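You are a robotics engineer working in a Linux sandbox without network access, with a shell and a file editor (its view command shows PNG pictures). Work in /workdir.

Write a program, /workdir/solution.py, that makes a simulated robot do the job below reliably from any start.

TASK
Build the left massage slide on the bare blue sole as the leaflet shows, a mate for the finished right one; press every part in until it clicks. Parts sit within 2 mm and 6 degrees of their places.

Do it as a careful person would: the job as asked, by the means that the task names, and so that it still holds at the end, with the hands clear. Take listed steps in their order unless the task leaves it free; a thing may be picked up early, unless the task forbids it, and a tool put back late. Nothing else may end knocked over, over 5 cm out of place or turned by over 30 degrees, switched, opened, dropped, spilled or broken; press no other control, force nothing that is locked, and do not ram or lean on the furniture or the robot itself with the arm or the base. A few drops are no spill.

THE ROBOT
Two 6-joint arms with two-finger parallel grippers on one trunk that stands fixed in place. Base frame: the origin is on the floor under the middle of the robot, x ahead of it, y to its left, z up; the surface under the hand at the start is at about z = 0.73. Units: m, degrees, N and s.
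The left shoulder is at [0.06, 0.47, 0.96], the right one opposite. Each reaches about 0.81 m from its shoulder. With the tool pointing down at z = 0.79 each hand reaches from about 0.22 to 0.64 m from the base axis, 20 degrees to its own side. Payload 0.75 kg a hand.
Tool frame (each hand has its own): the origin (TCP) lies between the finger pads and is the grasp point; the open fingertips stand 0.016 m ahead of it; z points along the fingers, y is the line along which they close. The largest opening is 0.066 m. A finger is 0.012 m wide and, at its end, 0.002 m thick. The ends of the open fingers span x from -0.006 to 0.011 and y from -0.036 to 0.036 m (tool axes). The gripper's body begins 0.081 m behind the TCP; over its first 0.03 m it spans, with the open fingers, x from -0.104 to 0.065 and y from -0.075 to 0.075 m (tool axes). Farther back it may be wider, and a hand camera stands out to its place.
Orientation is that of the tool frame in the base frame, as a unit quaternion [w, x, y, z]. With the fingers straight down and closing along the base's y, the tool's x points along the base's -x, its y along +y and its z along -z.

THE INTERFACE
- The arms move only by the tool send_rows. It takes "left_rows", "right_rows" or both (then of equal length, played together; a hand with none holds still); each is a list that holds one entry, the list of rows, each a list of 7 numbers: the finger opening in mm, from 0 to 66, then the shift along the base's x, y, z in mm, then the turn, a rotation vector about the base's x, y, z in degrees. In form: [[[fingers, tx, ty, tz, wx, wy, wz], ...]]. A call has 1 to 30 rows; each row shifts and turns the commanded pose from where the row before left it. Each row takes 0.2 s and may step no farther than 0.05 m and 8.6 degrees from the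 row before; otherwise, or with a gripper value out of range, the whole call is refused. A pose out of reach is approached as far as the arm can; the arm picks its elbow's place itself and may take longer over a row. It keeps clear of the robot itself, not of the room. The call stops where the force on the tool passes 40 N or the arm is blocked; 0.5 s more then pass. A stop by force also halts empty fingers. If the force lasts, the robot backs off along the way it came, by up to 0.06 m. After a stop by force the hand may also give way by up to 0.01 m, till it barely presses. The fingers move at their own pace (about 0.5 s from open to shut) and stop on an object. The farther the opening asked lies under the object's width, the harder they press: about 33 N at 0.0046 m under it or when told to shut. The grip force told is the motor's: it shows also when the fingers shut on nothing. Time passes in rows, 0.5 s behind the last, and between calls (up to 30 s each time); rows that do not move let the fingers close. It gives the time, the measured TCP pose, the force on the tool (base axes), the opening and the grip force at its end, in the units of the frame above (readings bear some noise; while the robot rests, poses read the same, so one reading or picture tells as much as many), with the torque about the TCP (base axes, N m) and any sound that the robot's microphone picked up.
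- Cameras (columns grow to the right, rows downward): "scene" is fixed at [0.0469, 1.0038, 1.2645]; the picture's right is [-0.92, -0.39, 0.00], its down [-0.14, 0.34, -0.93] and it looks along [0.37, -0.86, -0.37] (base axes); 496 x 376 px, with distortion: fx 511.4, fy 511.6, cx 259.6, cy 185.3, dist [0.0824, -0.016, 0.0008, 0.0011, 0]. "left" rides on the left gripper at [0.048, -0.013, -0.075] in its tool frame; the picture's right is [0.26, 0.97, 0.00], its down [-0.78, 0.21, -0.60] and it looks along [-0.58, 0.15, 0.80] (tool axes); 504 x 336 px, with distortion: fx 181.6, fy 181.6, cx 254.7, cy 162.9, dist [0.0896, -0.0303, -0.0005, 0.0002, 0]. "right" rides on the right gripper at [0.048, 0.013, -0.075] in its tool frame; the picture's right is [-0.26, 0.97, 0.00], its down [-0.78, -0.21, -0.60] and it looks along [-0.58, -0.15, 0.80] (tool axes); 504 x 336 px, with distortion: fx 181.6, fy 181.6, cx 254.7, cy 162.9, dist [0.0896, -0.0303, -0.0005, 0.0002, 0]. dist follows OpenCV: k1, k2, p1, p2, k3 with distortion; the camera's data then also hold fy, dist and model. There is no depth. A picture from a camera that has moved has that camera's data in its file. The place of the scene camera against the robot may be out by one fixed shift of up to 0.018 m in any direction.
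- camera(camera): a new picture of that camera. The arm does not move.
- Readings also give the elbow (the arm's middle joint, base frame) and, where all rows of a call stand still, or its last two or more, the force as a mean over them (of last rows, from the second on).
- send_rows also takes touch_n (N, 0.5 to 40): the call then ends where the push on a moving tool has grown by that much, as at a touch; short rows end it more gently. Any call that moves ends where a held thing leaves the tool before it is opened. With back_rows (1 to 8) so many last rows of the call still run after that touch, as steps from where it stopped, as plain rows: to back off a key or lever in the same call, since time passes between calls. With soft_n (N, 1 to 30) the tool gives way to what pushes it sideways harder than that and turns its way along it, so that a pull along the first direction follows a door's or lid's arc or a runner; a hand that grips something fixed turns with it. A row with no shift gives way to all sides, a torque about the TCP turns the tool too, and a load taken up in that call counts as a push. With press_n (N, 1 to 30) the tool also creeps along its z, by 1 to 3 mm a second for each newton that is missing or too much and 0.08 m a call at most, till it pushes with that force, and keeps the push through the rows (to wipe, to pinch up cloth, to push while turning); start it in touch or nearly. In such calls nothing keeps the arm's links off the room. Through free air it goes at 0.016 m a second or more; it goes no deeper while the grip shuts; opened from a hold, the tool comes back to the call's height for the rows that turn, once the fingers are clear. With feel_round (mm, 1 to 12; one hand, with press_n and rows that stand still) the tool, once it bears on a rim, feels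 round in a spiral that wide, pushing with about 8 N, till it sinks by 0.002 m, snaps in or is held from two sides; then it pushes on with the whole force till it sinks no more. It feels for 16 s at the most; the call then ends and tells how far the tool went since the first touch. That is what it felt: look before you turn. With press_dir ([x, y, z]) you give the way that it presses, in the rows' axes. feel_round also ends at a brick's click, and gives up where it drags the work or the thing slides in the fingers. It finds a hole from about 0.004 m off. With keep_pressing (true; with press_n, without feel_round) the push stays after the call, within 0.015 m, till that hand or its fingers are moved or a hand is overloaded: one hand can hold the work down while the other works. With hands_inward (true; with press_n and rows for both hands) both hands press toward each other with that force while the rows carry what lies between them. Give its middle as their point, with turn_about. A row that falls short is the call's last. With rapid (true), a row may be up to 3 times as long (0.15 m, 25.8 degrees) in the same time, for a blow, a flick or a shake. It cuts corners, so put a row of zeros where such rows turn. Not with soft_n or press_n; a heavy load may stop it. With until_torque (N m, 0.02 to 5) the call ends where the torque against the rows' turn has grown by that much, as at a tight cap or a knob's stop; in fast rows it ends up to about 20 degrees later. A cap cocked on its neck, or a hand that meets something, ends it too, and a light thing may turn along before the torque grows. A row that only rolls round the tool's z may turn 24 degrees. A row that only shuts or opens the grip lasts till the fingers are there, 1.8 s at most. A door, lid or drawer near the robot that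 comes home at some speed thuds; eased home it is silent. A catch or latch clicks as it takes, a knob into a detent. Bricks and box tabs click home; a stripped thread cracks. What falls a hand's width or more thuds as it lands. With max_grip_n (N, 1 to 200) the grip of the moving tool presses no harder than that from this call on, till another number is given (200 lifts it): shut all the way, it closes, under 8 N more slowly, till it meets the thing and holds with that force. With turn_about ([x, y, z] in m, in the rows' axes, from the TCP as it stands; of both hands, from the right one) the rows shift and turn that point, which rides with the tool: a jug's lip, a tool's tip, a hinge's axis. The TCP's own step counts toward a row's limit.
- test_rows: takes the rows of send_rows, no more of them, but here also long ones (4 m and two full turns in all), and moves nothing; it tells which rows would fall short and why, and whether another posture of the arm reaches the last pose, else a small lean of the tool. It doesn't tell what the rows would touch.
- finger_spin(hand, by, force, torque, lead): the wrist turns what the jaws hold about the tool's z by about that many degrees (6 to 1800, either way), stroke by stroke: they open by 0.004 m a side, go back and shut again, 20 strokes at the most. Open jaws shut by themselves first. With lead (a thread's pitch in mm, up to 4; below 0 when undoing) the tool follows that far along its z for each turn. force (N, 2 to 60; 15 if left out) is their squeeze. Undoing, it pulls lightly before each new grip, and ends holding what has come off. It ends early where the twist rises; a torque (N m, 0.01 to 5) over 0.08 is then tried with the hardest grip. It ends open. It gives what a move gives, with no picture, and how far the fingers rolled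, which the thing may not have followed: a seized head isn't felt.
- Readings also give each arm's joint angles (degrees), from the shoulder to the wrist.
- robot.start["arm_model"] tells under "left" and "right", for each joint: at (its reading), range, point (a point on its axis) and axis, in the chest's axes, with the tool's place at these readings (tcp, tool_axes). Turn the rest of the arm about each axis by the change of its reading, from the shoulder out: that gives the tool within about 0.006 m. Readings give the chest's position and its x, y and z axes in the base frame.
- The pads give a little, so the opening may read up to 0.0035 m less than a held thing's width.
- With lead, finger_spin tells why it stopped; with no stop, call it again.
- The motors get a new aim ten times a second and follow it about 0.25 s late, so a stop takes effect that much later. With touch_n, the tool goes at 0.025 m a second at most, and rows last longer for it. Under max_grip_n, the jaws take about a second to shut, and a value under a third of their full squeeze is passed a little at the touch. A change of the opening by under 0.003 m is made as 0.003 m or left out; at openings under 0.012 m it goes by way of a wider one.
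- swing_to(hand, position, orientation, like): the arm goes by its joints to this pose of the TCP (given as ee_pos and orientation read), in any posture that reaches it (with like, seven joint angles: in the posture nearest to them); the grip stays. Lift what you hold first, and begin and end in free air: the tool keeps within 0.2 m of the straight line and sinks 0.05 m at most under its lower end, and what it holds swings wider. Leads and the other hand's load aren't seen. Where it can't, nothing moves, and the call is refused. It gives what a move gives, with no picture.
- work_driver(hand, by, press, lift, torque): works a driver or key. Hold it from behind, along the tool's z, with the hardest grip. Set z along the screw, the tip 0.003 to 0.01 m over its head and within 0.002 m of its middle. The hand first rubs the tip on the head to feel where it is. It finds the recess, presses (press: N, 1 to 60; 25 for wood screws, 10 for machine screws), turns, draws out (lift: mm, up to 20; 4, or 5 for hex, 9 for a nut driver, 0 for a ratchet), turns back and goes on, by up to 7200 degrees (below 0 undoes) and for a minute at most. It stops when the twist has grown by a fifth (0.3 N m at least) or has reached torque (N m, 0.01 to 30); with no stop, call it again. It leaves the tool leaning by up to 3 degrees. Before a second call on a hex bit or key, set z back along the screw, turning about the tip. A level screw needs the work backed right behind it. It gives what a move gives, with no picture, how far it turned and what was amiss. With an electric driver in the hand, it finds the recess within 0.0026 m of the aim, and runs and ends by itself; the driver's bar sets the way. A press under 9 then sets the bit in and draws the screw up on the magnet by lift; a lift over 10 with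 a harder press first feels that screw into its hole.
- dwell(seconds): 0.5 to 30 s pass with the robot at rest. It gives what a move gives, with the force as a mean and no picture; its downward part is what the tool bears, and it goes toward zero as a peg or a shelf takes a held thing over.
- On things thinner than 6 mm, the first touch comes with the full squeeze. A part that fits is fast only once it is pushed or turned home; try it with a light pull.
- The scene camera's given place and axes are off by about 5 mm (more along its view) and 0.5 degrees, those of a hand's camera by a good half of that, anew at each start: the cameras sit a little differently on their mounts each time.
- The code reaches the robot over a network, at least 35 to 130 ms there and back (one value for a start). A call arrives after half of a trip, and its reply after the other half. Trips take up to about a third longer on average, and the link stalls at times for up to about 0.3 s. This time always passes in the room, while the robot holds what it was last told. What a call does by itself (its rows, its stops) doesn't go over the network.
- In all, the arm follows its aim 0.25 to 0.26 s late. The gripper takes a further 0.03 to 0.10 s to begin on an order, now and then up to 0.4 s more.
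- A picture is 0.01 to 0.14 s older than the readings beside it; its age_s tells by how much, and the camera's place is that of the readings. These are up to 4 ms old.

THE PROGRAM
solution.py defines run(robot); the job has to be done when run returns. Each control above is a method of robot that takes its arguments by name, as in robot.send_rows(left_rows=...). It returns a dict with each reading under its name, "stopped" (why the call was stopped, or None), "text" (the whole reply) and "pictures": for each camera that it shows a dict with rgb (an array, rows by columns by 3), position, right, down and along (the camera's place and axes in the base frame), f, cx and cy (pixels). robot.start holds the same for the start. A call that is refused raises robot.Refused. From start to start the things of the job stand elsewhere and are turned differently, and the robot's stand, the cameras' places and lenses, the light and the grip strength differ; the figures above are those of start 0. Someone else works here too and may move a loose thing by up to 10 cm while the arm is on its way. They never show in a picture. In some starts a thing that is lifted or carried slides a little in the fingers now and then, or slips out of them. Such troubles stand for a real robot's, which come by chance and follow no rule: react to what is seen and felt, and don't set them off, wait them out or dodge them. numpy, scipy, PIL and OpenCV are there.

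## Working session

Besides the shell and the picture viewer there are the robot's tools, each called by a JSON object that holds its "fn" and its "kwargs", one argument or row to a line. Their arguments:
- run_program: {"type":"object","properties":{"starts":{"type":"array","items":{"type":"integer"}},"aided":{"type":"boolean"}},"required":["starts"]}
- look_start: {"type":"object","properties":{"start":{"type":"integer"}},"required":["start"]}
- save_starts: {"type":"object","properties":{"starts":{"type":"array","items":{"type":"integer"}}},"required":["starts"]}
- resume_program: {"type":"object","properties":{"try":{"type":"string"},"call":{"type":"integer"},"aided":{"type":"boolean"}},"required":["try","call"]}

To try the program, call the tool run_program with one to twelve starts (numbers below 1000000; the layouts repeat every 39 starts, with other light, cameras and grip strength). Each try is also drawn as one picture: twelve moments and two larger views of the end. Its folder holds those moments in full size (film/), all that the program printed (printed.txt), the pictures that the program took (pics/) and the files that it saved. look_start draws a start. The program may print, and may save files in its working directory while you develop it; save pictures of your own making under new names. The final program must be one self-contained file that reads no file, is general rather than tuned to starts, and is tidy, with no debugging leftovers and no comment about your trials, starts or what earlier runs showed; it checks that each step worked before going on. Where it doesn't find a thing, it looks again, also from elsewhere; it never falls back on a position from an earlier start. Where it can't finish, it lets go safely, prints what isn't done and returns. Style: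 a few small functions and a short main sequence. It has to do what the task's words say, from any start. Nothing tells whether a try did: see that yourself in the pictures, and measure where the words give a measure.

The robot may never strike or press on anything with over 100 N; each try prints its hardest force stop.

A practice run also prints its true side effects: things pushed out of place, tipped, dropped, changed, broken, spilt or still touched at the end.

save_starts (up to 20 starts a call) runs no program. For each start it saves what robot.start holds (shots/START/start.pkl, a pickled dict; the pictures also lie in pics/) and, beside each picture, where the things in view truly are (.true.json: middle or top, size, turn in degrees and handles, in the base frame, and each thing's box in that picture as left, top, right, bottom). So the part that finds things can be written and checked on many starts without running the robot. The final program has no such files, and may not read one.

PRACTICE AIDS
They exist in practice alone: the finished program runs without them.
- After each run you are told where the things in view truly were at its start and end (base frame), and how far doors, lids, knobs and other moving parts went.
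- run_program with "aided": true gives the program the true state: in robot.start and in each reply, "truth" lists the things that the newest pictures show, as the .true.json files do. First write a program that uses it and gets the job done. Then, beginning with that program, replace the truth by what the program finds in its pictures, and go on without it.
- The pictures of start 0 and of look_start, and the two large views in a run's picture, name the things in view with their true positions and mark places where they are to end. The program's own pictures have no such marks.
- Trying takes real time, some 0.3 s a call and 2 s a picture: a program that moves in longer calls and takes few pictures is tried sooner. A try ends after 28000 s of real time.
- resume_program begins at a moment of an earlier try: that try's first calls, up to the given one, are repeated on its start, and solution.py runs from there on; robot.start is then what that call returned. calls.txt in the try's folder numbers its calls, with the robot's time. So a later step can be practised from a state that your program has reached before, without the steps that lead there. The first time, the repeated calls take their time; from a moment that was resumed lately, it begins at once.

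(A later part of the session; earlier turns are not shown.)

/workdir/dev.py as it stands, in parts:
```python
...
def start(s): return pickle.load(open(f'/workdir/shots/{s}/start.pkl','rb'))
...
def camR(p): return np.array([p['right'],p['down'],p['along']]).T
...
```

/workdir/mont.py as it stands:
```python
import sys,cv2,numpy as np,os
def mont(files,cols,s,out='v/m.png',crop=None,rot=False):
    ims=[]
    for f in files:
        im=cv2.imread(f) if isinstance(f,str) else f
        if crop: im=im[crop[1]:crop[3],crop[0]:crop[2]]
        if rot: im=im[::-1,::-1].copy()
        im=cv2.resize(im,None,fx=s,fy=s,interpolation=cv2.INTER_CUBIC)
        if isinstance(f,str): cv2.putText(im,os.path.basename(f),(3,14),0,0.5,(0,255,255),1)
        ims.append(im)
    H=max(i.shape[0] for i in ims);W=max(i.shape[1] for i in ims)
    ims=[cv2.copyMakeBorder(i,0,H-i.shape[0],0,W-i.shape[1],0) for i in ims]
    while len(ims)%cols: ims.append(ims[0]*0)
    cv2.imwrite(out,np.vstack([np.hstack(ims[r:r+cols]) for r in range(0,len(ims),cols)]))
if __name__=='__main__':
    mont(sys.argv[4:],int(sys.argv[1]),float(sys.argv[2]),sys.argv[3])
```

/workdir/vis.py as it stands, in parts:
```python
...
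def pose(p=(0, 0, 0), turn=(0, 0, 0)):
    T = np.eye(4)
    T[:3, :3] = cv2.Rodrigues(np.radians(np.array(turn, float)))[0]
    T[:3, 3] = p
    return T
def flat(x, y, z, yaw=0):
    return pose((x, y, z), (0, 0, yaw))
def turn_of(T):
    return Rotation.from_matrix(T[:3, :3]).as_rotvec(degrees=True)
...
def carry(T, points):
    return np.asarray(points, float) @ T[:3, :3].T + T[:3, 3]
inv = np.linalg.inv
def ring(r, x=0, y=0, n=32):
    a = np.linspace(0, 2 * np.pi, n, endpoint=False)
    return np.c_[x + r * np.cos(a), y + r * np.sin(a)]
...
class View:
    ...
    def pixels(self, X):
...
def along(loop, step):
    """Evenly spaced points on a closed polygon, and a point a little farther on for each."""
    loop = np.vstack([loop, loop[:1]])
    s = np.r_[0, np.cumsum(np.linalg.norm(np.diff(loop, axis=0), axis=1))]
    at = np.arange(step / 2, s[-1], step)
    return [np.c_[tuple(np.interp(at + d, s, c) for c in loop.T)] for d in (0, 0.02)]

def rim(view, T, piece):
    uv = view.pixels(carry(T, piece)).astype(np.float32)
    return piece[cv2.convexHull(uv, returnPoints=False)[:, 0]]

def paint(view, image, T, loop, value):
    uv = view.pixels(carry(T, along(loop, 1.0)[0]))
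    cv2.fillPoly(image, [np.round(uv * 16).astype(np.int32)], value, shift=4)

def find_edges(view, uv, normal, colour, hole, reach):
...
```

View /workdir/v/a.png

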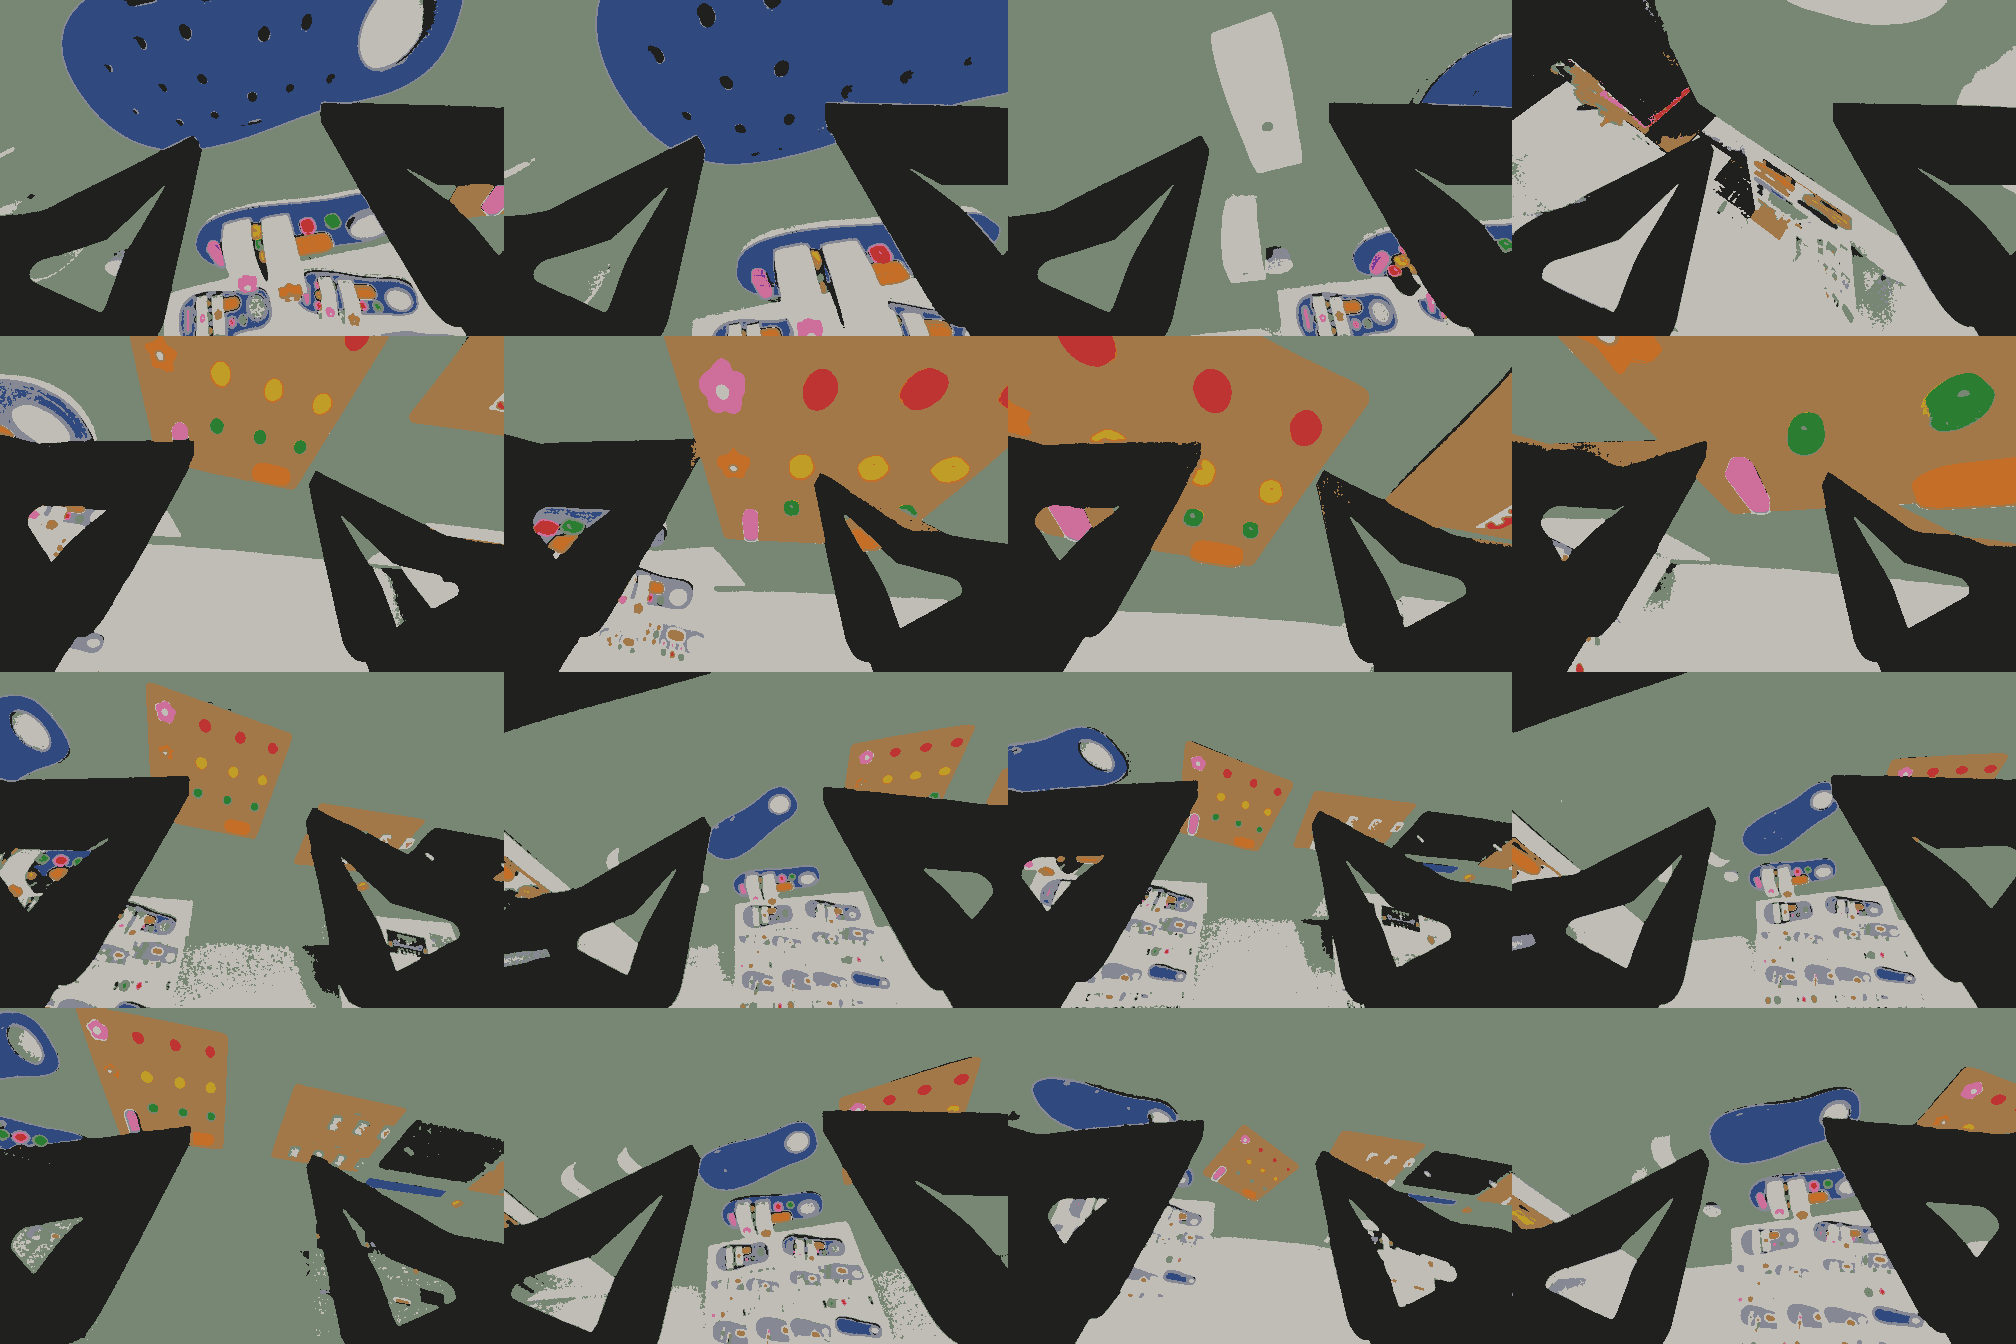

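```bash
cd /workdir; cat >> vis.py <<'E'

class Solid:
    """A one-coloured body: convex pieces, or a flat slab (outline, bottom z) with its top at z = 0; and hole rims."""
    def __init__(self, colour, pieces=(), holes=(), slab=None):
        self.colour, self.pieces, self.holes, self.slab = colour, pieces, holes, slab
    def loops(self, view, T):
        if self.slab is None:
            return [rim(view, T, piece) for piece in self.pieces]
        outline, bottom = self.slab
        edge, eye = np.roll(outline, -1, 0) - outline, inv(T)[:2, 3] - outline
        return [np.c_[outline, np.where(edge[:, 1] * eye[:, 0] > edge[:, 0] * eye[:, 1], bottom, 0)]]

def contour(view, T, model, covers):
    """Visible outline points of a model: (name, is hole, points in the model's frame, outward picture normals)."""
    names = list(model)
    names[1:] = sorted(names[1:], key=lambda n: -np.linalg.norm((T @ model[n][1])[:3, 3]))
    label, found = np.zeros(view.rgb.shape[:2], np.uint8), []
    for number, name in enumerate(names, 1):
        solid, place = model[name]
        for hole, loops in enumerate((solid.loops(view, T @ place), solid.holes)):
            for loop in loops:
                paint(view, label, T @ place, loop, 0 if hole else number)
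                found.append((name, hole, number, carry(place, loop)))
    hidden = np.zeros_like(label)
    for place, solid in covers:
        for loop in solid.loops(view, place):
            paint(view, hidden, place, loop, 1)
    hidden[[0, -1]] = hidden[:, [0, -1]] = 1
    label[cv2.dilate(hidden, np.ones((7, 7), np.uint8)) > 0] = 255
    for name, hole, number, loop in found:
        points, ahead = along(loop, 1.0 if np.ptp(loop) < 120 or hole else 2.5)
        X = carry(T, points)
        uv = view.pixels(X)
        d = view.pixels(carry(T, ahead)) - uv
        normal = d[:, ::-1] * (1, -1) / (np.linalg.norm(d, axis=1, keepdims=True) + 1e-9)
        normal *= np.sign(np.sum(normal * (uv - uv.mean(0)))) * (-1 if hole else 1)
        inner, outer = (cv2.remap(label, *(uv + k * normal).astype(np.float32).T[:, :, None], cv2.INTER_NEAREST, borderValue=255)[:, 0] for k in (-1.5, 1.8))
        keep = (inner == number) & (outer < number) & (X[:, 2] > 25) & (np.linalg.norm(d, axis=1) > 0.004)
        if keep.any():
            yield name, hole, points[keep], normal[keep]

def measure(view, T, model, covers, reach):
    rows = []
    for name, hole, points, normal in contour(view, T, model, covers):
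        uv = view.pixels(carry(T, points))
        offset, seen = find_edges(view, uv, normal, model[name][0].colour, hole, reach)
        rows.append((np.full(len(uv), name), points, normal, (uv * normal).sum(1) + offset, seen, np.full(len(uv), hole)))
    return [np.concatenate(c) for c in zip(*rows)]

def fit(view, T, model, covers=(), free=(20, 20, 20, 5, 5, 5), reaches=(10, 6, 3, 2), dbg=None):
    guess, d = T, np.zeros(6)
    for reach in reaches:
        m = measure(view, T, model, covers, reach)
        if not m: return T, {}
        names, points, normal, target, seen, hole = m
        miss = lambda d: target - (view.pixels(carry(guess @ pose(d[:3], d[3:]), points)) * normal).sum(1)
        for scale in (reach / 2, reach / 3, reach / 4, reach / 5):
            r = miss(d)
            J = np.array([(r - miss(d + e)) / 0.01 for e in np.eye(6) * 0.01]).T
            w = seen / (1 + (r / scale) ** 2) / scale ** 2 / 6
            prior = 1 / np.square(free)
            d = d + np.linalg.solve((J.T * w) @ J + np.diag(prior), (J.T * w) @ r - prior * d)
        T = guess @ pose(d[:3], d[3:])
    good = seen & (abs(miss(d)) < 1)
    if dbg is not None: dbg.update(names=names, points=points, normal=normal, r=miss(d), seen=seen, T=T, hole=hole, cov=np.linalg.inv((J.T * w) @ J + np.diag(prior)))
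    return T, {n: (good[names == n].sum(), (names == n).sum()) for n in np.unique(names)}
E
cat >> dev.py <<'E'
def draw(view,dbgs,s=3,crop=None,gamma=0.8):
    from vis import carry
    im=(255*np.clip(view.rgb[...,::-1]/255,0,1)**gamma).astype(np.uint8)
    im=cv2.resize(im,None,fx=s,fy=s,interpolation=cv2.INTER_CUBIC)
    for d in dbgs:
        if not d: continue
        uv=view.pixels(carry(d['T'],d['points']))
        for u,ok,r in zip(uv,d['seen'],d['r']):
            c=(0,255,0) if ok and abs(r)<1 else (0,255,255) if ok else (0,0,255)
            x,y=np.round((u+.5)*s-.5).astype(int)
            if 0<=y<im.shape[0] and 0<=x<im.shape[1]: im[y:y+1+(s>2),x:x+1+(s>2)]=c
    if crop: im=im[crop[1]*s:crop[3]*s,crop[0]*s:crop[2]*s]
    return im
def camT(p):
    T=np.eye(4);T[:3,:3]=Rot.from_matrix(camR(p)).as_matrix();T[:3,3]=np.array(p['position'])*1000;return T
E
cat > fing.py <<'E'
from dev import *
from vis import *
from mont import mont
from scipy.optimize import least_squares
np.set_printoptions(precision=2,suppress=True,linewidth=170)
def mount(h):
    s=1 if h=='right' else -1
    T=np.eye(4);T[:3,:3]=Rot.from_euler('ZYX',[90+s*14.83,0,-36.62],degrees=True).as_matrix();T[:3,3]=[48,s*12.85,-74.5];return T
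L=pickle.load(open('runs/005_start0/log.pkl','rb'))
gaps=[66,55.1,45,35.1,25,16.9,9.9,0,9.9,25,45]
F=[r for r in L if r['tag']=='finger']
groups=[]
for k,h in enumerate(('left','right')):
    groups.append((h,[(View(F[2*i+k]['pictures'][h]),gaps[i]) for i in (0,2,4,5)]))
    for s in range(1,25): groups.append((h,[(View(start(s)['pictures'][h]),66)]))
# tip front outer, tip back inner, upper front outer, upper back inner, (tip front inner)
P=np.array([[8,1.5,17],[-3,0,17],[20,13,-22],[-22,0,-45],[8,0,17],[20,0,-22],[-3,1.5,17],[-22,13,-45]],float)
def model(P,g):
    return {'a':(Solid('dark',[P+[0,g/2,0]]),np.eye(4)),'b':(Solid('dark',[(P+[0,g/2,0])*[1,-1,1]]),np.eye(4))}
if __name__=='__main__':
  ims=[]
  for h,vs in groups[:3]+groups[25:28]:
    for v,g in vs[:1]+vs[2:3]:
        d={};T,sup=fit(v,inv(mount(h)),model(P,g),free=(3,3,3,.3,.3,.3),reaches=(14,10,6,3),dbg=d)
        print(h,g,(inv(T)[:3,3]),sup);ims.append(draw(v,[d],2,(60,60,450,336)))
  mont(ims[:6],3,1,'v/a.png')
E
python3 fing.py
```

```text
left 66 [ 45.17 -12.54 -69.45] {np.str_('a'): (np.int64(40), np.int64(181)), np.str_('b'): (np.int64(23), np.int64(181))}
left 25 [ 46.11 -11.78 -72.19] {np.str_('a'): (np.int64(29), np.int64(181)), np.str_('b'): (np.int64(39), np.int64(181))}
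left 66 [ 50.63 -12.51 -67.2 ] {np.str_('a'): (np.int64(43), np.int64(181)), np.str_('b'): (np.int64(35), np.int64(181))}
left 66 [ 46.63 -10.13 -71.32] {np.str_('a'): (np.int64(15), np.int64(181)), np.str_('b'): (np.int64(32), np.int64(181))}
right 66 [ 45.12  12.02 -68.95] {np.str_('a'): (np.int64(13), np.int64(181)), np.str_('b'): (np.int64(32), np.int64(181))}
right 25 [ 45.98  10.51 -70.92] {np.str_('a'): (np.int64(43), np.int64(181)), np.str_('b'): (np.int64(29), np.int64(181))}
right 66 [ 46.34  12.16 -69.27] {np.str_('a'): (np.int64(20), np.int64(181)), np.str_('b'): (np.int64(35), np.int64(181))}
right 66 [ 46.51  12.57 -67.92] {np.str_('a'): (np.int64(26), np.int64(181)), np.str_('b'): (np.int64(25), np.int64(181))}
```

View /workdir/v/a.png

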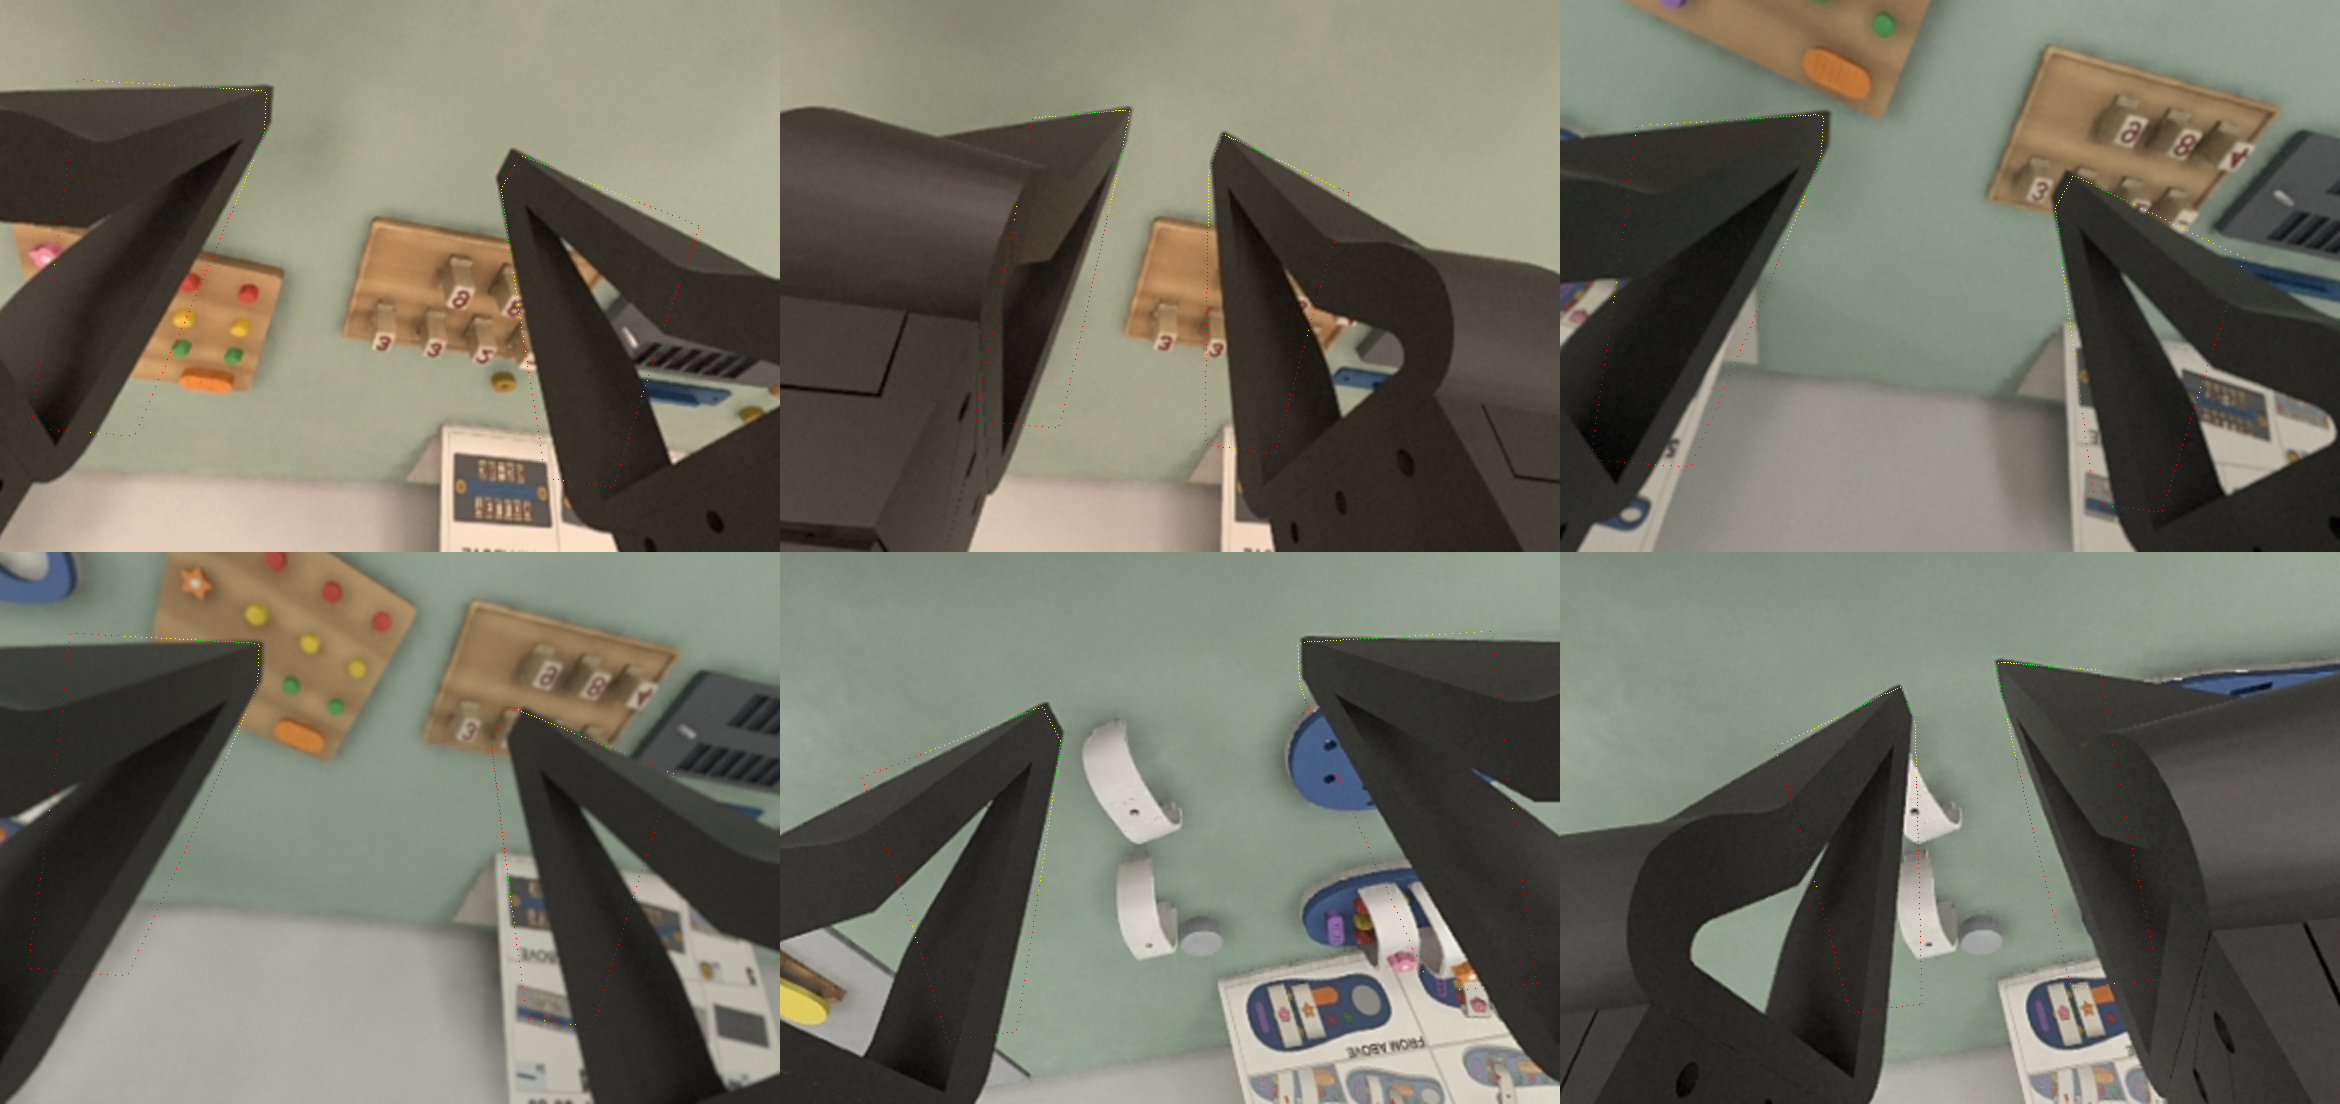

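```bash
cd /workdir; cat > fing2.py <<'E'
from fing import *
from scipy.sparse import lil_matrix
import os
Lines=np.array([[[9,1.8,17],[20,11,-22]],[[9,0,17],[-2,0,17]],[[-2,0,17],[-24,5,-42]]],float)
D=np.zeros((len(groups),6))
ts=np.linspace(0.12,0.88,10)
def pts(Lines,g,sg):
    X=(Lines[:,0,None]*(1-ts[:,None])+Lines[:,1,None]*ts[:,None]+[0,g/2,0])*[1,sg,1]
    return X
for it,reach in enumerate((14,14,10,8,5,3,2)):
    obs=[]
    for gi,(h,vs) in enumerate(groups):
        T=inv(mount(h)@pose(D[gi,:3],D[gi,3:]))
        for v,g in vs:
            for sg in(1,-1):
                if g<40 and sg==(1 if h=='right' else -1): continue
                X=pts(Lines,g,sg);uv=v.pixels(carry(T,X.reshape(-1,3))).reshape(3,-1,2)
                c=v.pixels(carry(T,[[3,sg*(g/2+3),0]]))[0]
                d=uv[:,-1]-uv[:,0];n=d[:,::-1]*(1,-1)/np.linalg.norm(d,axis=1)[:,None]
                n*=np.sign(((uv[:,0]-c)*n).sum(1))[:,None];n=np.repeat(n,len(ts),0);uv=uv.reshape(-1,2)
                o,seen=find_edges(v,uv,n,'dark',0,reach)
                obs.append((gi,h,v,g,sg,n,(uv*n).sum(1)+o,seen))
    def unpack(x):
        Ln=Lines.copy();Ln[0,:,:2]=x[:4].reshape(2,2);Ln[2,:,:2]=x[4:8].reshape(2,2);Ln[1,:,1:]=x[8:12].reshape(2,2)
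        return Ln,x[12:].reshape(-1,6)
    def res(x):
        Ln,D=unpack(x);out=[];Ts=[inv(mount(g[0])@pose(d[:3],d[3:])) for g,d in zip(groups,D)]
        for gi,h,v,g,sg,n,tg,seen in obs:
            r=seen*(tg-(v.pixels(carry(Ts[gi],pts(Ln,g,sg).reshape(-1,3)))*n).sum(1))
            s=reach/5;out.append(np.sign(r)*np.sqrt(np.log1p((r/s)**2)))
        out.append((D/[2,2,2,.6,.6,.6]).ravel())
        return np.concatenate(out)
    x0=np.r_[Lines[0,:,:2].ravel(),Lines[2,:,:2].ravel(),Lines[1,:,1:].ravel(),D.ravel()]
    S=lil_matrix((len(obs)*30+D.size,len(x0)))
    for k,o in enumerate(obs): S[k*30:k*30+30,:12]=1;S[k*30:k*30+30,12+6*o[0]:18+6*o[0]]=1
    for k in range(D.size): S[len(obs)*30+k,12+k]=1
    r=least_squares(res,x0,jac_sparsity=S,max_nfev=25,x_scale='jac')
    Lines,D=unpack(r.x);print(reach,r.cost,np.mean([o[-1].mean() for o in obs]),np.median(abs(r.fun[:-D.size]))*reach/5,Lines.reshape(3,6))
print(D[[0,1,2,3,25,26,27,28]]);print(D[:25].mean(0),D[:25].std(0),D[25:].mean(0),D[25:].std(0))
E
python3 fing2.py
```

```text
14 144.35480274469572 0.9561728395061729 0.17858642934701724 [[  7.42   2.96  17.    16.1   17.96 -22.  ]
 [  9.    -0.03  15.83  -2.     0.12  16.  ]
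 [ -1.45  -0.03  17.   -22.53   5.67 -42.  ]]
14 132.76941716753376 0.9984567901234569 0.16217834386889415 [[  7.76   1.76  17.    16.11  16.96 -22.  ]
 [  9.    -0.04  15.6   -2.    -0.17  15.39]
 [ -0.85  -0.33  17.   -21.87   5.39 -42.  ]]
10 152.1457137375519 0.9990740740740741 0.12330097556191925 [[  7.68   2.02  17.    16.05  17.22 -22.  ]
 [  9.     0.02  15.79  -2.    -0.13  15.55]
 [ -1.08  -0.22  17.   -22.     5.45 -42.  ]]
8 156.67023021523335 0.9978395061728397 0.10063204533535179 [[  7.67   2.05  17.    15.99  17.42 -22.  ]
 [  9.     0.04  15.86  -2.    -0.1   15.62]
 [ -1.13  -0.2   17.   -22.09   5.5  -42.  ]]
5 174.6909058335604 0.9962962962962962 0.07783643639102263 [[  7.64   2.17  17.    15.86  17.81 -22.  ]
 [  9.     0.07  15.94  -2.    -0.07  15.72]
 [ -1.23  -0.16  17.   -22.28   5.59 -42.  ]]
3 211.36669752371134 0.9944444444444445 0.06867432255840959 [[  7.6    2.3   17.    15.77  18.06 -22.  ]
 [  9.     0.07  15.94  -2.    -0.07  15.7 ]
 [ -1.26  -0.14  17.   -22.42   5.67 -42.  ]]
2 290.4647561327235 0.9950617283950618 0.06675315892708658 [[  7.61   2.27  17.    15.77  18.08 -22.  ]
 [  9.     0.08  15.94  -2.    -0.09  15.66]
 [ -1.23  -0.16  17.   -22.5    5.71 -42.  ]]
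[[-0.11  2.91 -1.24 -0.08  0.09 -0.14]
 [ 0.96 -2.58 -2.42  0.15  0.08  0.06]
 [-0.19  0.12  7.02  0.17 -0.11  0.1 ]
 [ 2.53  3.57  4.99 -0.06  0.09  0.43]
 [-1.07  1.28  4.11 -0.18 -0.11 -0.1 ]
 [-0.54  1.53 -0.   -0.05 -0.21 -0.01]
 [ 0.77 -0.24  4.68  0.21  0.09 -0.43]
 [ 1.43  2.08  4.76  0.02  0.12  0.23]]
[ 1.02  0.25 -0.41 -0.05  0.19  0.03] [1.45 1.8  3.21 0.16 0.17 0.21] [ 0.   -0.03  0.59 -0.02 -0.08 -0.04] [1.57 1.64 4.03 0.13 0.14 0.16]
```

```bash
cd /workdir; cat > models0.py <<'E'
from vis import *
from scipy.interpolate import CubicSpline
def mount(h):
    s=1 if h=='right' else -1
    T=np.eye(4);T[:3,:3]=Rotation.from_euler('ZYX',[90+s*14.83,0,-36.62],degrees=True).as_matrix();T[:3,3]=[48,s*12.85,-74.5];return T
FINGER=np.array([[7.8,0,16],[7.8,2.3,16],[-1.8,0,16],[-1.8,2.3,16],[15.8,0,-22],[15.8,18,-22],[-23,0,-45],[-23,24,-45]])
KNUCKLE=np.array([[x,y,z] for x,z in((15.8,-22),(27,-38),(33,-50),(33,-68),(-28,-68),(-23,-45)) for y in(0,27)])
def fingers(g): return Solid('dark',[(p+[0,g/2,0])*[1,s,1] for p in(FINGER,KNUCKLE) for s in(1,-1)])
def smooth(P,n=120):
    P=np.vstack([P,P[:1]]);s=np.r_[0,np.cumsum(np.linalg.norm(np.diff(P,axis=0),axis=1))]
    return CubicSpline(s,P,bc_type='periodic')(np.linspace(0,s[-1],n,endpoint=False))
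def rect(x,y,a,b): return np.array([[x-a,y-b],[x+a,y-b],[x+a,y+b],[x-a,y+b]])
def lid(P,z=0): return np.c_[P,np.full(len(P),z)]
E
cat > sole1.py <<'E'
from dev import *
from models0 import *
from mont import mont
from scipy.optimize import least_squares
np.set_printoptions(precision=2,suppress=True,linewidth=170)
# sole frame: true yaw 177 -> frame yaw -3: x across (outward), y toward heel
def px(u,v):
    w=np.array([0.54-v*0.0002,0.06-u*0.0002])-[0.451,-0.105];a=np.radians(-3)
    return np.array([[np.cos(a),np.sin(a)],[-np.sin(a),np.cos(a)]])@w*1000
H=np.array([px(*p) for p in[(578,303),(727,309),(878,316),(1053,281),(1212,286),(1043,424),(1201,431),(1034,567),(1192,574),(649,492),(788,499),(1349,536),(1357,375)]])
SL=np.array([px(*p) for p in[(916,208),(1153,185),(890,626),(1119,668)]])
HE=px(372,397)
O=np.array([px(*p) for p in[(193,400),(200,310),(230,240),(300,195),(400,183),(520,189),(700,177),(900,153),(1080,142),(1250,158),(1380,212),(1470,305),(1501,430),(1475,560),(1380,665),(1230,711),(1080,706),(900,673),(700,630),(550,610),(400,606),(290,578),(220,520)]])
print(H,SL,HE)
O=O[::-1] if cv2.contourArea(O.astype(np.float32),True)<0 else O
def sole(H,SL,HE,O,r,a,b,R):
    return {'sole':(Solid('blue',holes=[lid(ring(r,*h)) for h in H]+[lid(rect(*s,a,b)) for s in SL]+[lid(ring(R,*HE,n=64))],slab=(smooth(O),-10)),np.eye(4))}
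L=pickle.load(open('runs/005_start0/log.pkl','rb'));L0=pickle.load(open('runs/004_start0/log.pkl','rb'))
pics=[r['pictures']['right'] for r in L0[:3]]+[r['pictures']['right'] for r in L if r['tag']=='sole'][:8]
V=[View(p) for p in pics]
M=mount('right')@pose([-1.07,1.28,4.11],[-.18,-.11,-.1])
cov=[(inv(M),fingers(66))]
W=flat(451,-105,750,-3)
par=[4.3,3,13,24]
Ts=[];ims=[]
T0=None
for v,p in zip(V,pics):
    d={};T=inv(camT(p)@pose([-1.07,1.28,4.11]))@W
    T,sup=fit(v,T,sole(H,SL,HE,O,*par),cov,reaches=(16,12,8,5,3,2),dbg=d)
    print(sup,(camT(p)@T)[:3,3],turn_of(camT(p)@T));Ts.append(T);ims.append(draw(v,[d],2,(0,0,504,200)))
mont(ims[:10],2,1,'v/a.png')
pickle.dump((Ts,H,SL,HE,O),open('sole1.pkl','wb'))
E
python3 sole1.py
```

```text
[[  25.78   50.82]
 [  26.14   21.  ]
 [  26.32   -9.24]
 [  35.14  -43.82]
 [  35.81  -75.63]
 [   6.48  -43.32]
 [   6.73  -74.95]
 [ -22.18  -43.02]
 [ -21.92  -74.65]
 [ -11.23   34.66]
 [ -11.17    6.82]
 [ -12.69 -105.61]
 [  19.55 -105.52]] [[ 48.29 -15.69]
 [ 55.36 -62.79]
 [-35.47 -14.88]
 [-41.46 -61.05]] [ 4.85 90.98]
{np.str_('sole'): (np.int64(827), np.int64(876))} [ 451.01 -104.99  749.9 ] [ 0.09 -0.01 -3.04]
{np.str_('sole'): (np.int64(700), np.int64(737))} [ 448.37 -107.69  745.87] [-2.1   1.47 -3.88]
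{np.str_('sole'): (np.int64(605), np.int64(727))} [ 444.54 -100.64  746.94] [-1.21 -0.52 -2.35]
{np.str_('sole'): (np.int64(810), np.int64(905))} [ 448.12 -103.84  747.76] [-0.68  1.53 -3.52]
{np.str_('sole'): (np.int64(618), np.int64(677))} [ 446.12 -102.02  747.24] [-1.02  1.29 -3.35]
{np.str_('sole'): (np.int64(482), np.int64(581))} [444.01 -98.39 750.35] [-1.08  0.61 -3.45]
{np.str_('sole'): (np.int64(379), np.int64(423))} [ 443.92 -100.11  745.36] [-1.51  0.51 -2.69]
{np.str_('sole'): (np.int64(523), np.int64(574))} [ 442.24 -102.84  746.55] [-0.99 -0.58 -2.13]
{np.str_('sole'): (np.int64(239), np.int64(258))} [ 440.39 -105.66  746.24] [-1.09  0.02 -3.72]
{np.str_('sole'): (np.int64(422), np.int64(483))} [448.27 -98.67 747.78] [-1.12 -0.61 -2.12]
{np.str_('sole'): (np.int64(298), np.int64(333))} [ 449.86 -100.12  743.42] [-1.7  -1.36 -1.8 ]
```

View /workdir/v/a.png

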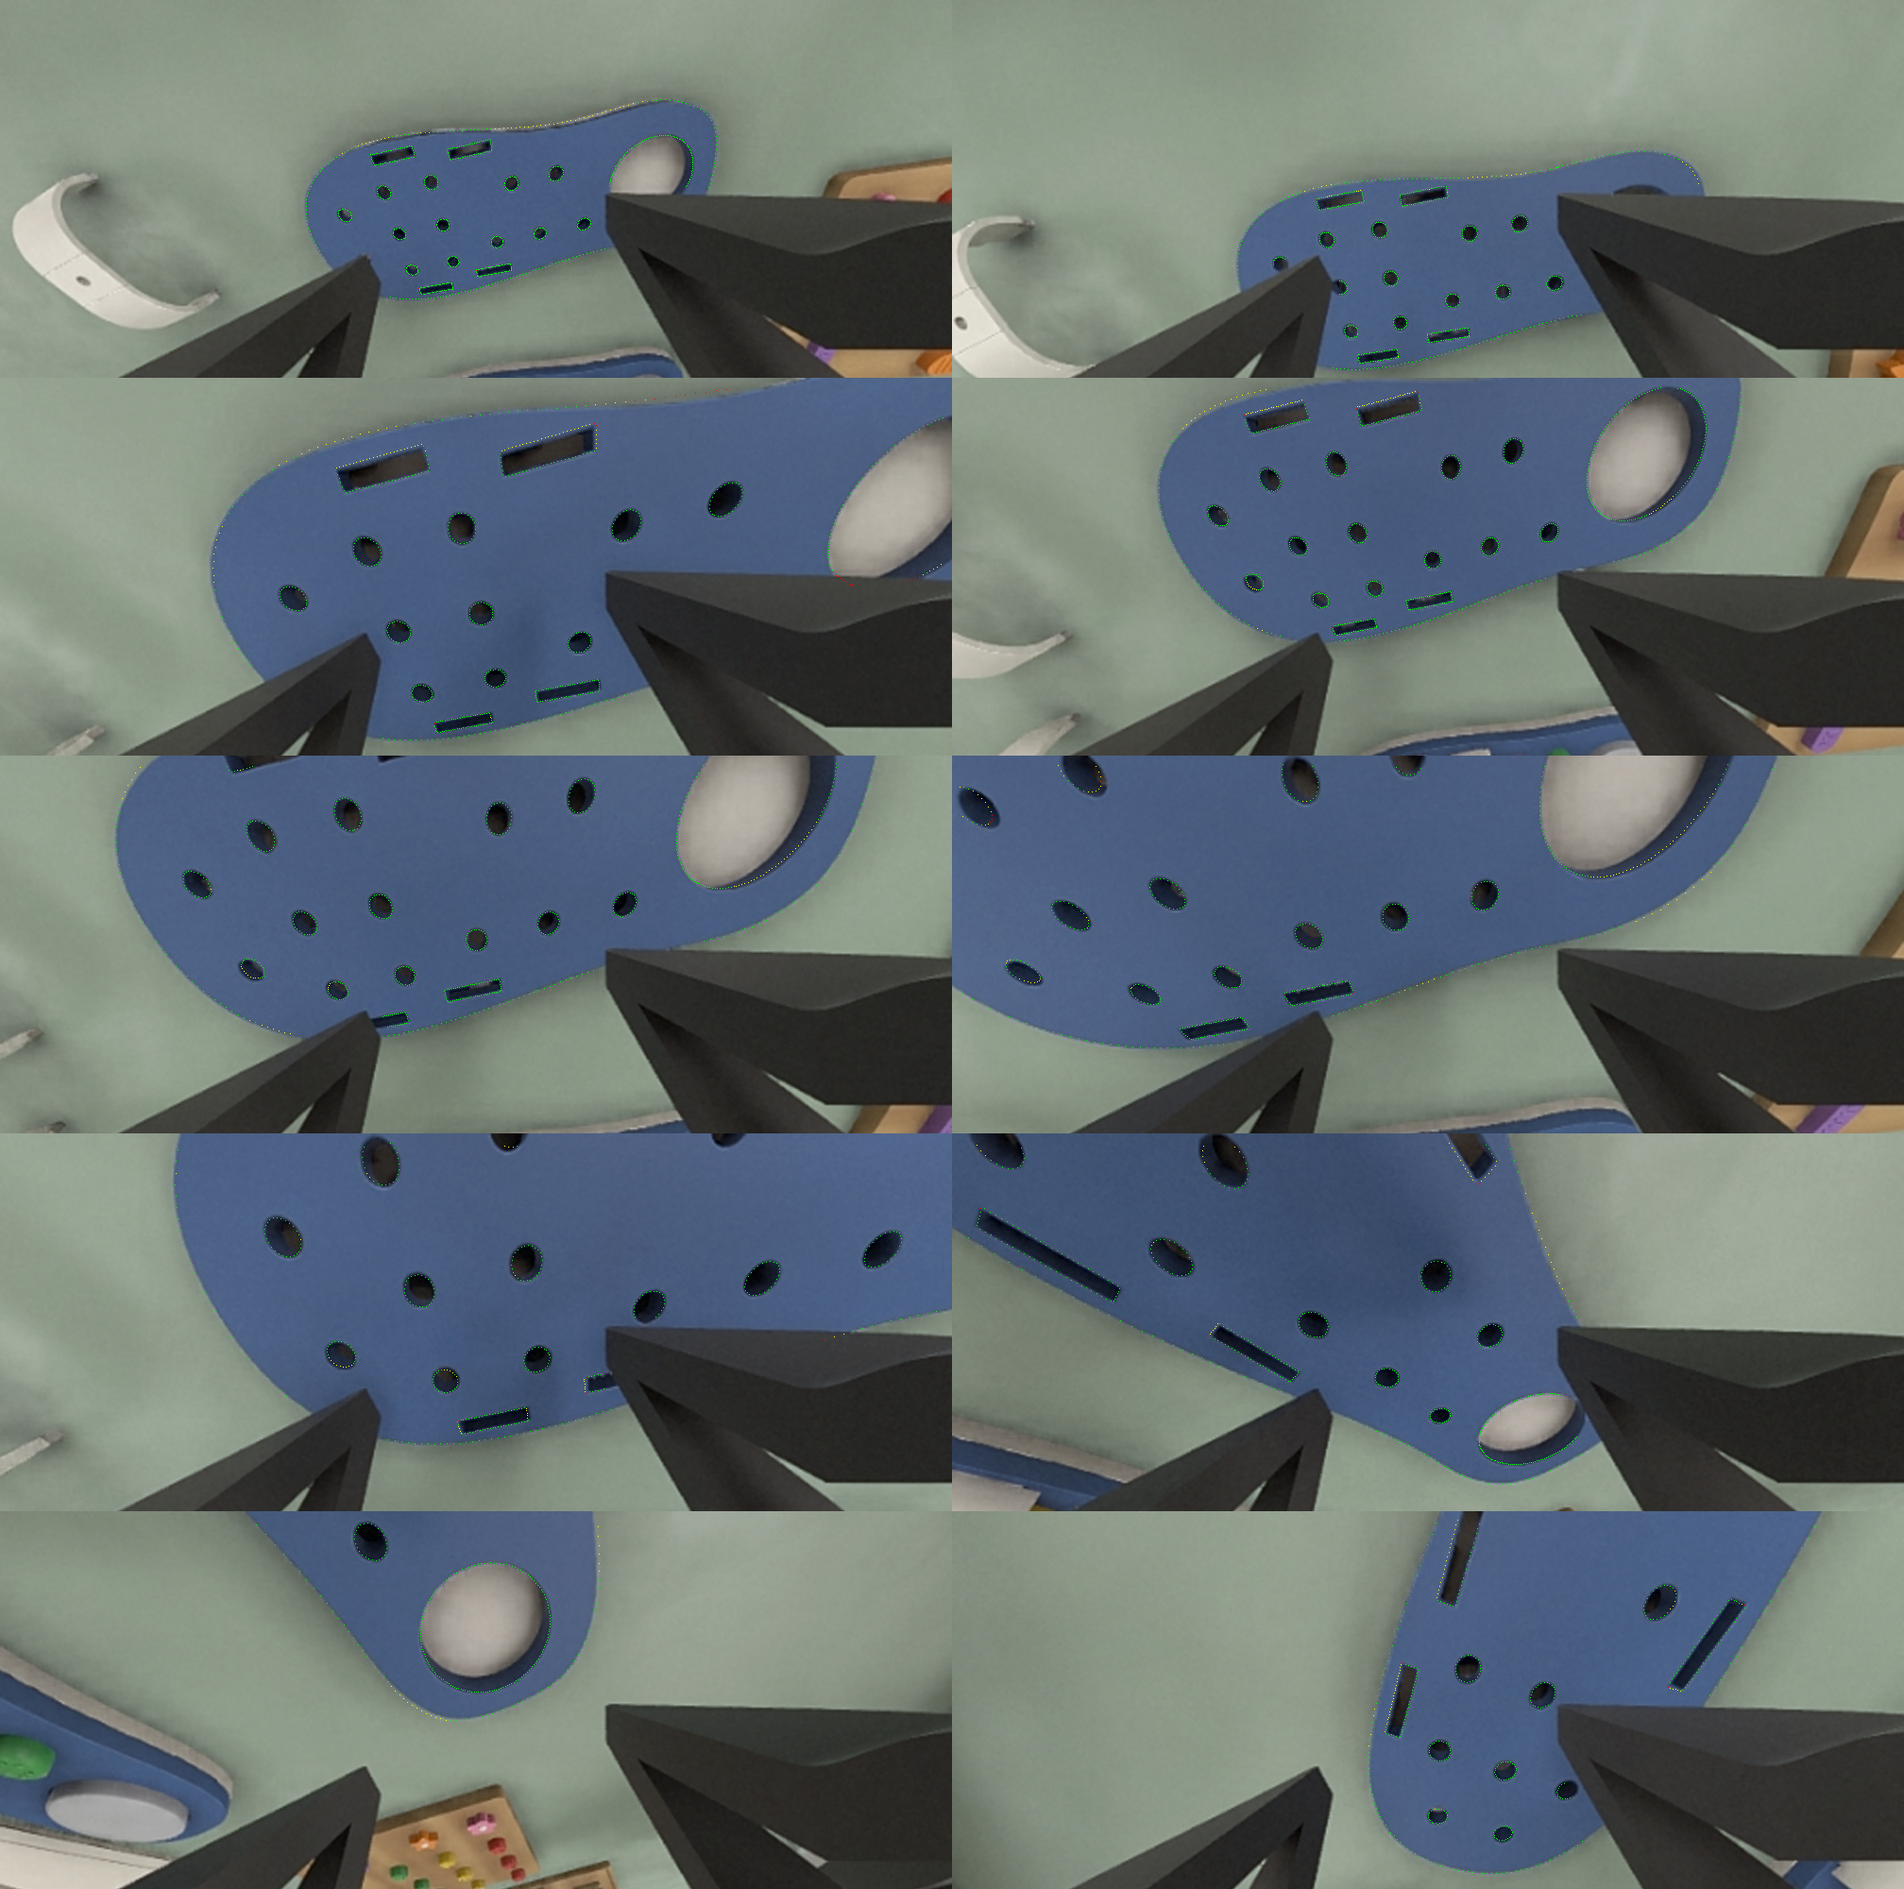

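```bash
cd /workdir; cat > ba.py <<'E'
from dev import *
from models0 import *
from scipy.spatial import cKDTree
np.set_printoptions(precision=2,suppress=True,linewidth=170)
def dense(v,T,model,names):
    """all rim points per part with normals"""
    out={}
    for name in names:
        solid,place=model[name];U=[];N=[];Hh=[]
        for hole,loops in enumerate((solid.loops(v,T@place),solid.holes)):
            for loop in loops:
                p,a=along(loop,0.5);uv=v.pixels(carry(T@place,p));d=v.pixels(carry(T@place,a))-uv
                n=d[:,::-1]*(1,-1)/(np.linalg.norm(d,axis=1,keepdims=True)+1e-12)
                n*=np.sign(np.sum(n*(uv-uv.mean(0))))*(-1 if hole else 1)
                U.append(uv);N.append(n)
        out[name]=(np.vstack(U),np.vstack(N))
    return out
def bundle(V,Ts,covs,build,x,sig,extra=None,rounds=(5,3,2,2),free=(20,20,20,5,5,5)):
    x=np.array(x,float);x0=x.copy();Ts=list(Ts);sig=np.array(sig,float)
    for reach in rounds:
        obs=[]
        for v,T,c in zip(V,Ts,covs):
            names,points,normal,target,seen,hole=measure(v,T,build(x),c,reach)
            uv=v.pixels(carry(T,points));e=uv+normal*(target-(uv*normal).sum(1))[:,None]
            obs.append({n:(e[seen&(names==n)],normal[seen&(names==n)]) for n in np.unique(names[seen])})
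        def res(i,T,model):
            D=dense(V[i],T,model,obs[i]);r=[]
            for n,(e,nn) in obs[i].items():
                U,N=D[n];k=cKDTree(np.c_[U,N*4]).query(np.c_[e,nn*4])[1];r.append(((e-U[k])*N[k]).sum(1))
            return np.concatenate(r)
        for it in range(2):
            m=build(x);R=[res(i,T,m) for i,T in enumerate(Ts)];ofs=np.r_[0,np.cumsum([len(r) for r in R])]
            r=np.concatenate(R);J=np.zeros((len(r),len(x)+6*len(V)))
            for j in range(len(x)):
                if sig[j]<1e-3: continue
                y=x.copy();y[j]+=.1;mm=build(y);J[:,j]=(r-np.concatenate([res(i,T,mm) for i,T in enumerate(Ts)]))/.1
            for i,T in enumerate(Ts):
                for j in range(6):
                    d=np.zeros(6);d[j]=.05;J[ofs[i]:ofs[i+1],len(x)+6*i+j]=(R[i]-res(i,T@pose(d[:3],d[3:]),m))/.05
            J=np.clip(J,-8,8)
            w=1/(1+(r/(reach/5))**2)/(reach/5)**2/4
            pr=np.r_[1/np.maximum(sig,1e-3)**2,np.tile(1/np.square(free),len(V))]
            d=np.linalg.solve((J.T*w)@J+np.diag(pr),(J.T*w)@r-pr*np.r_[x-x0,np.zeros(6*len(V))])
            x=x+d[:len(x)];Ts=[T@pose(e[:3],e[3:]) for T,e in zip(Ts,d[len(x):].reshape(-1,6))]
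        print(reach,'median',np.median(abs(r)),'inl',np.mean(abs(r)<.7),flush=True)
    return x,Ts
E
cat > sole2.py <<'E'
from ba import *
Ts,H,SL,HE,O=pickle.load(open('sole1.pkl','rb'))
L=pickle.load(open('runs/005_start0/log.pkl','rb'));L0=pickle.load(open('runs/004_start0/log.pkl','rb'))
pics=[r['pictures']['right'] for r in L0[:3]]+[r['pictures']['right'] for r in L if r['tag']=='sole'][:8]
V=[View(p) for p in pics]
M=mount('right')@pose([-1.07,1.28,4.11],[-.18,-.11,-.1])
cov=[(inv(M),fingers(66))]
t=np.roll(O,-1,0)-np.roll(O,1,0);N=t[:,::-1]*(1,-1)/np.linalg.norm(t,axis=1)[:,None]
def un(x): return x[:26].reshape(-1,2),x[26:34].reshape(-1,2),x[34:36],O+N*x[41:,None],*x[36:41]
def build(x):
    H,SL,HE,O,r,a,b,R,z=un(x)
    return {'sole':(Solid('blue',holes=[lid(ring(r,*h)) for h in H]+[lid(rect(*s,a,b)) for s in SL]+[lid(ring(R,*HE,n=64))],slab=(smooth(O),z)),np.eye(4))}
x=np.r_[H.ravel(),SL.ravel(),HE,4.3,3,13,24,-10,np.zeros(len(O))]
x,Ts=bundle(V,Ts,[cov]*len(V),build,x,np.full(len(x),2.))
pickle.dump((Ts,un(x)),open('sole2.pkl','wb'))
for a in un(x): print(a)
S=smooth(un(x)[3],500);print(S.min(0),S.max(0),np.ptp(S,axis=0))
E
time python3 sole2.py
```

```text
5 median 0.15184966871059227 inl 0.9851295416219531
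3 median 0.13448026176108716 inl 0.9919587316037021
2 median 0.1288155710715344 inl 0.9931787175989086
2 median 0.12958970247045554 inl 0.9925735071233707
[[  26.15   50.16]
 [  26.24   20.04]
 [  26.3   -10.03]
 [  34.45  -44.2 ]
 [  34.54  -75.41]
 [   6.39  -44.22]
 [   6.47  -75.47]
 [ -21.71  -44.27]
 [ -21.66  -75.5 ]
 [ -10.9    34.14]
 [ -10.77    6.01]
 [ -12.59 -105.72]
 [  19.57 -105.66]]
[[ 47.34 -16.01]
 [ 53.55 -62.32]
 [-34.88 -16.07]
 [-40.8  -62.45]]
[ 5.9  92.06]
[[ -22.37  121.76]
 [ -32.56  105.63]
 [ -35.72   83.14]
 [ -34.99   53.17]
 [ -36.81   22.85]
 [ -44.65  -17.38]
 [ -48.72  -53.71]
 [ -48.01  -83.51]
 [ -38.54 -113.43]
 [ -16.21 -131.11]
 [   9.96 -133.35]
 [  33.82 -125.93]
 [  50.71 -107.43]
 [  59.48  -81.47]
 [  61.18  -47.83]
 [  57.57  -12.15]
 [  50.98   27.59]
 [  48.01   63.6 ]
 [  48.15   87.65]
 [  44.05  107.32]
 [  34.87  121.17]
 [  20.64  127.47]
 [   2.07  128.71]]
4.402863401564982
2.5604631203606507
12.706750529140914
24.63930208720391
-9.004417643936215
[ -49.   -133.88] [ 61.39 128.82] [110.39 262.7 ]
real	0m28.455s
user	0m29.169s
sys	0m0.228s
```

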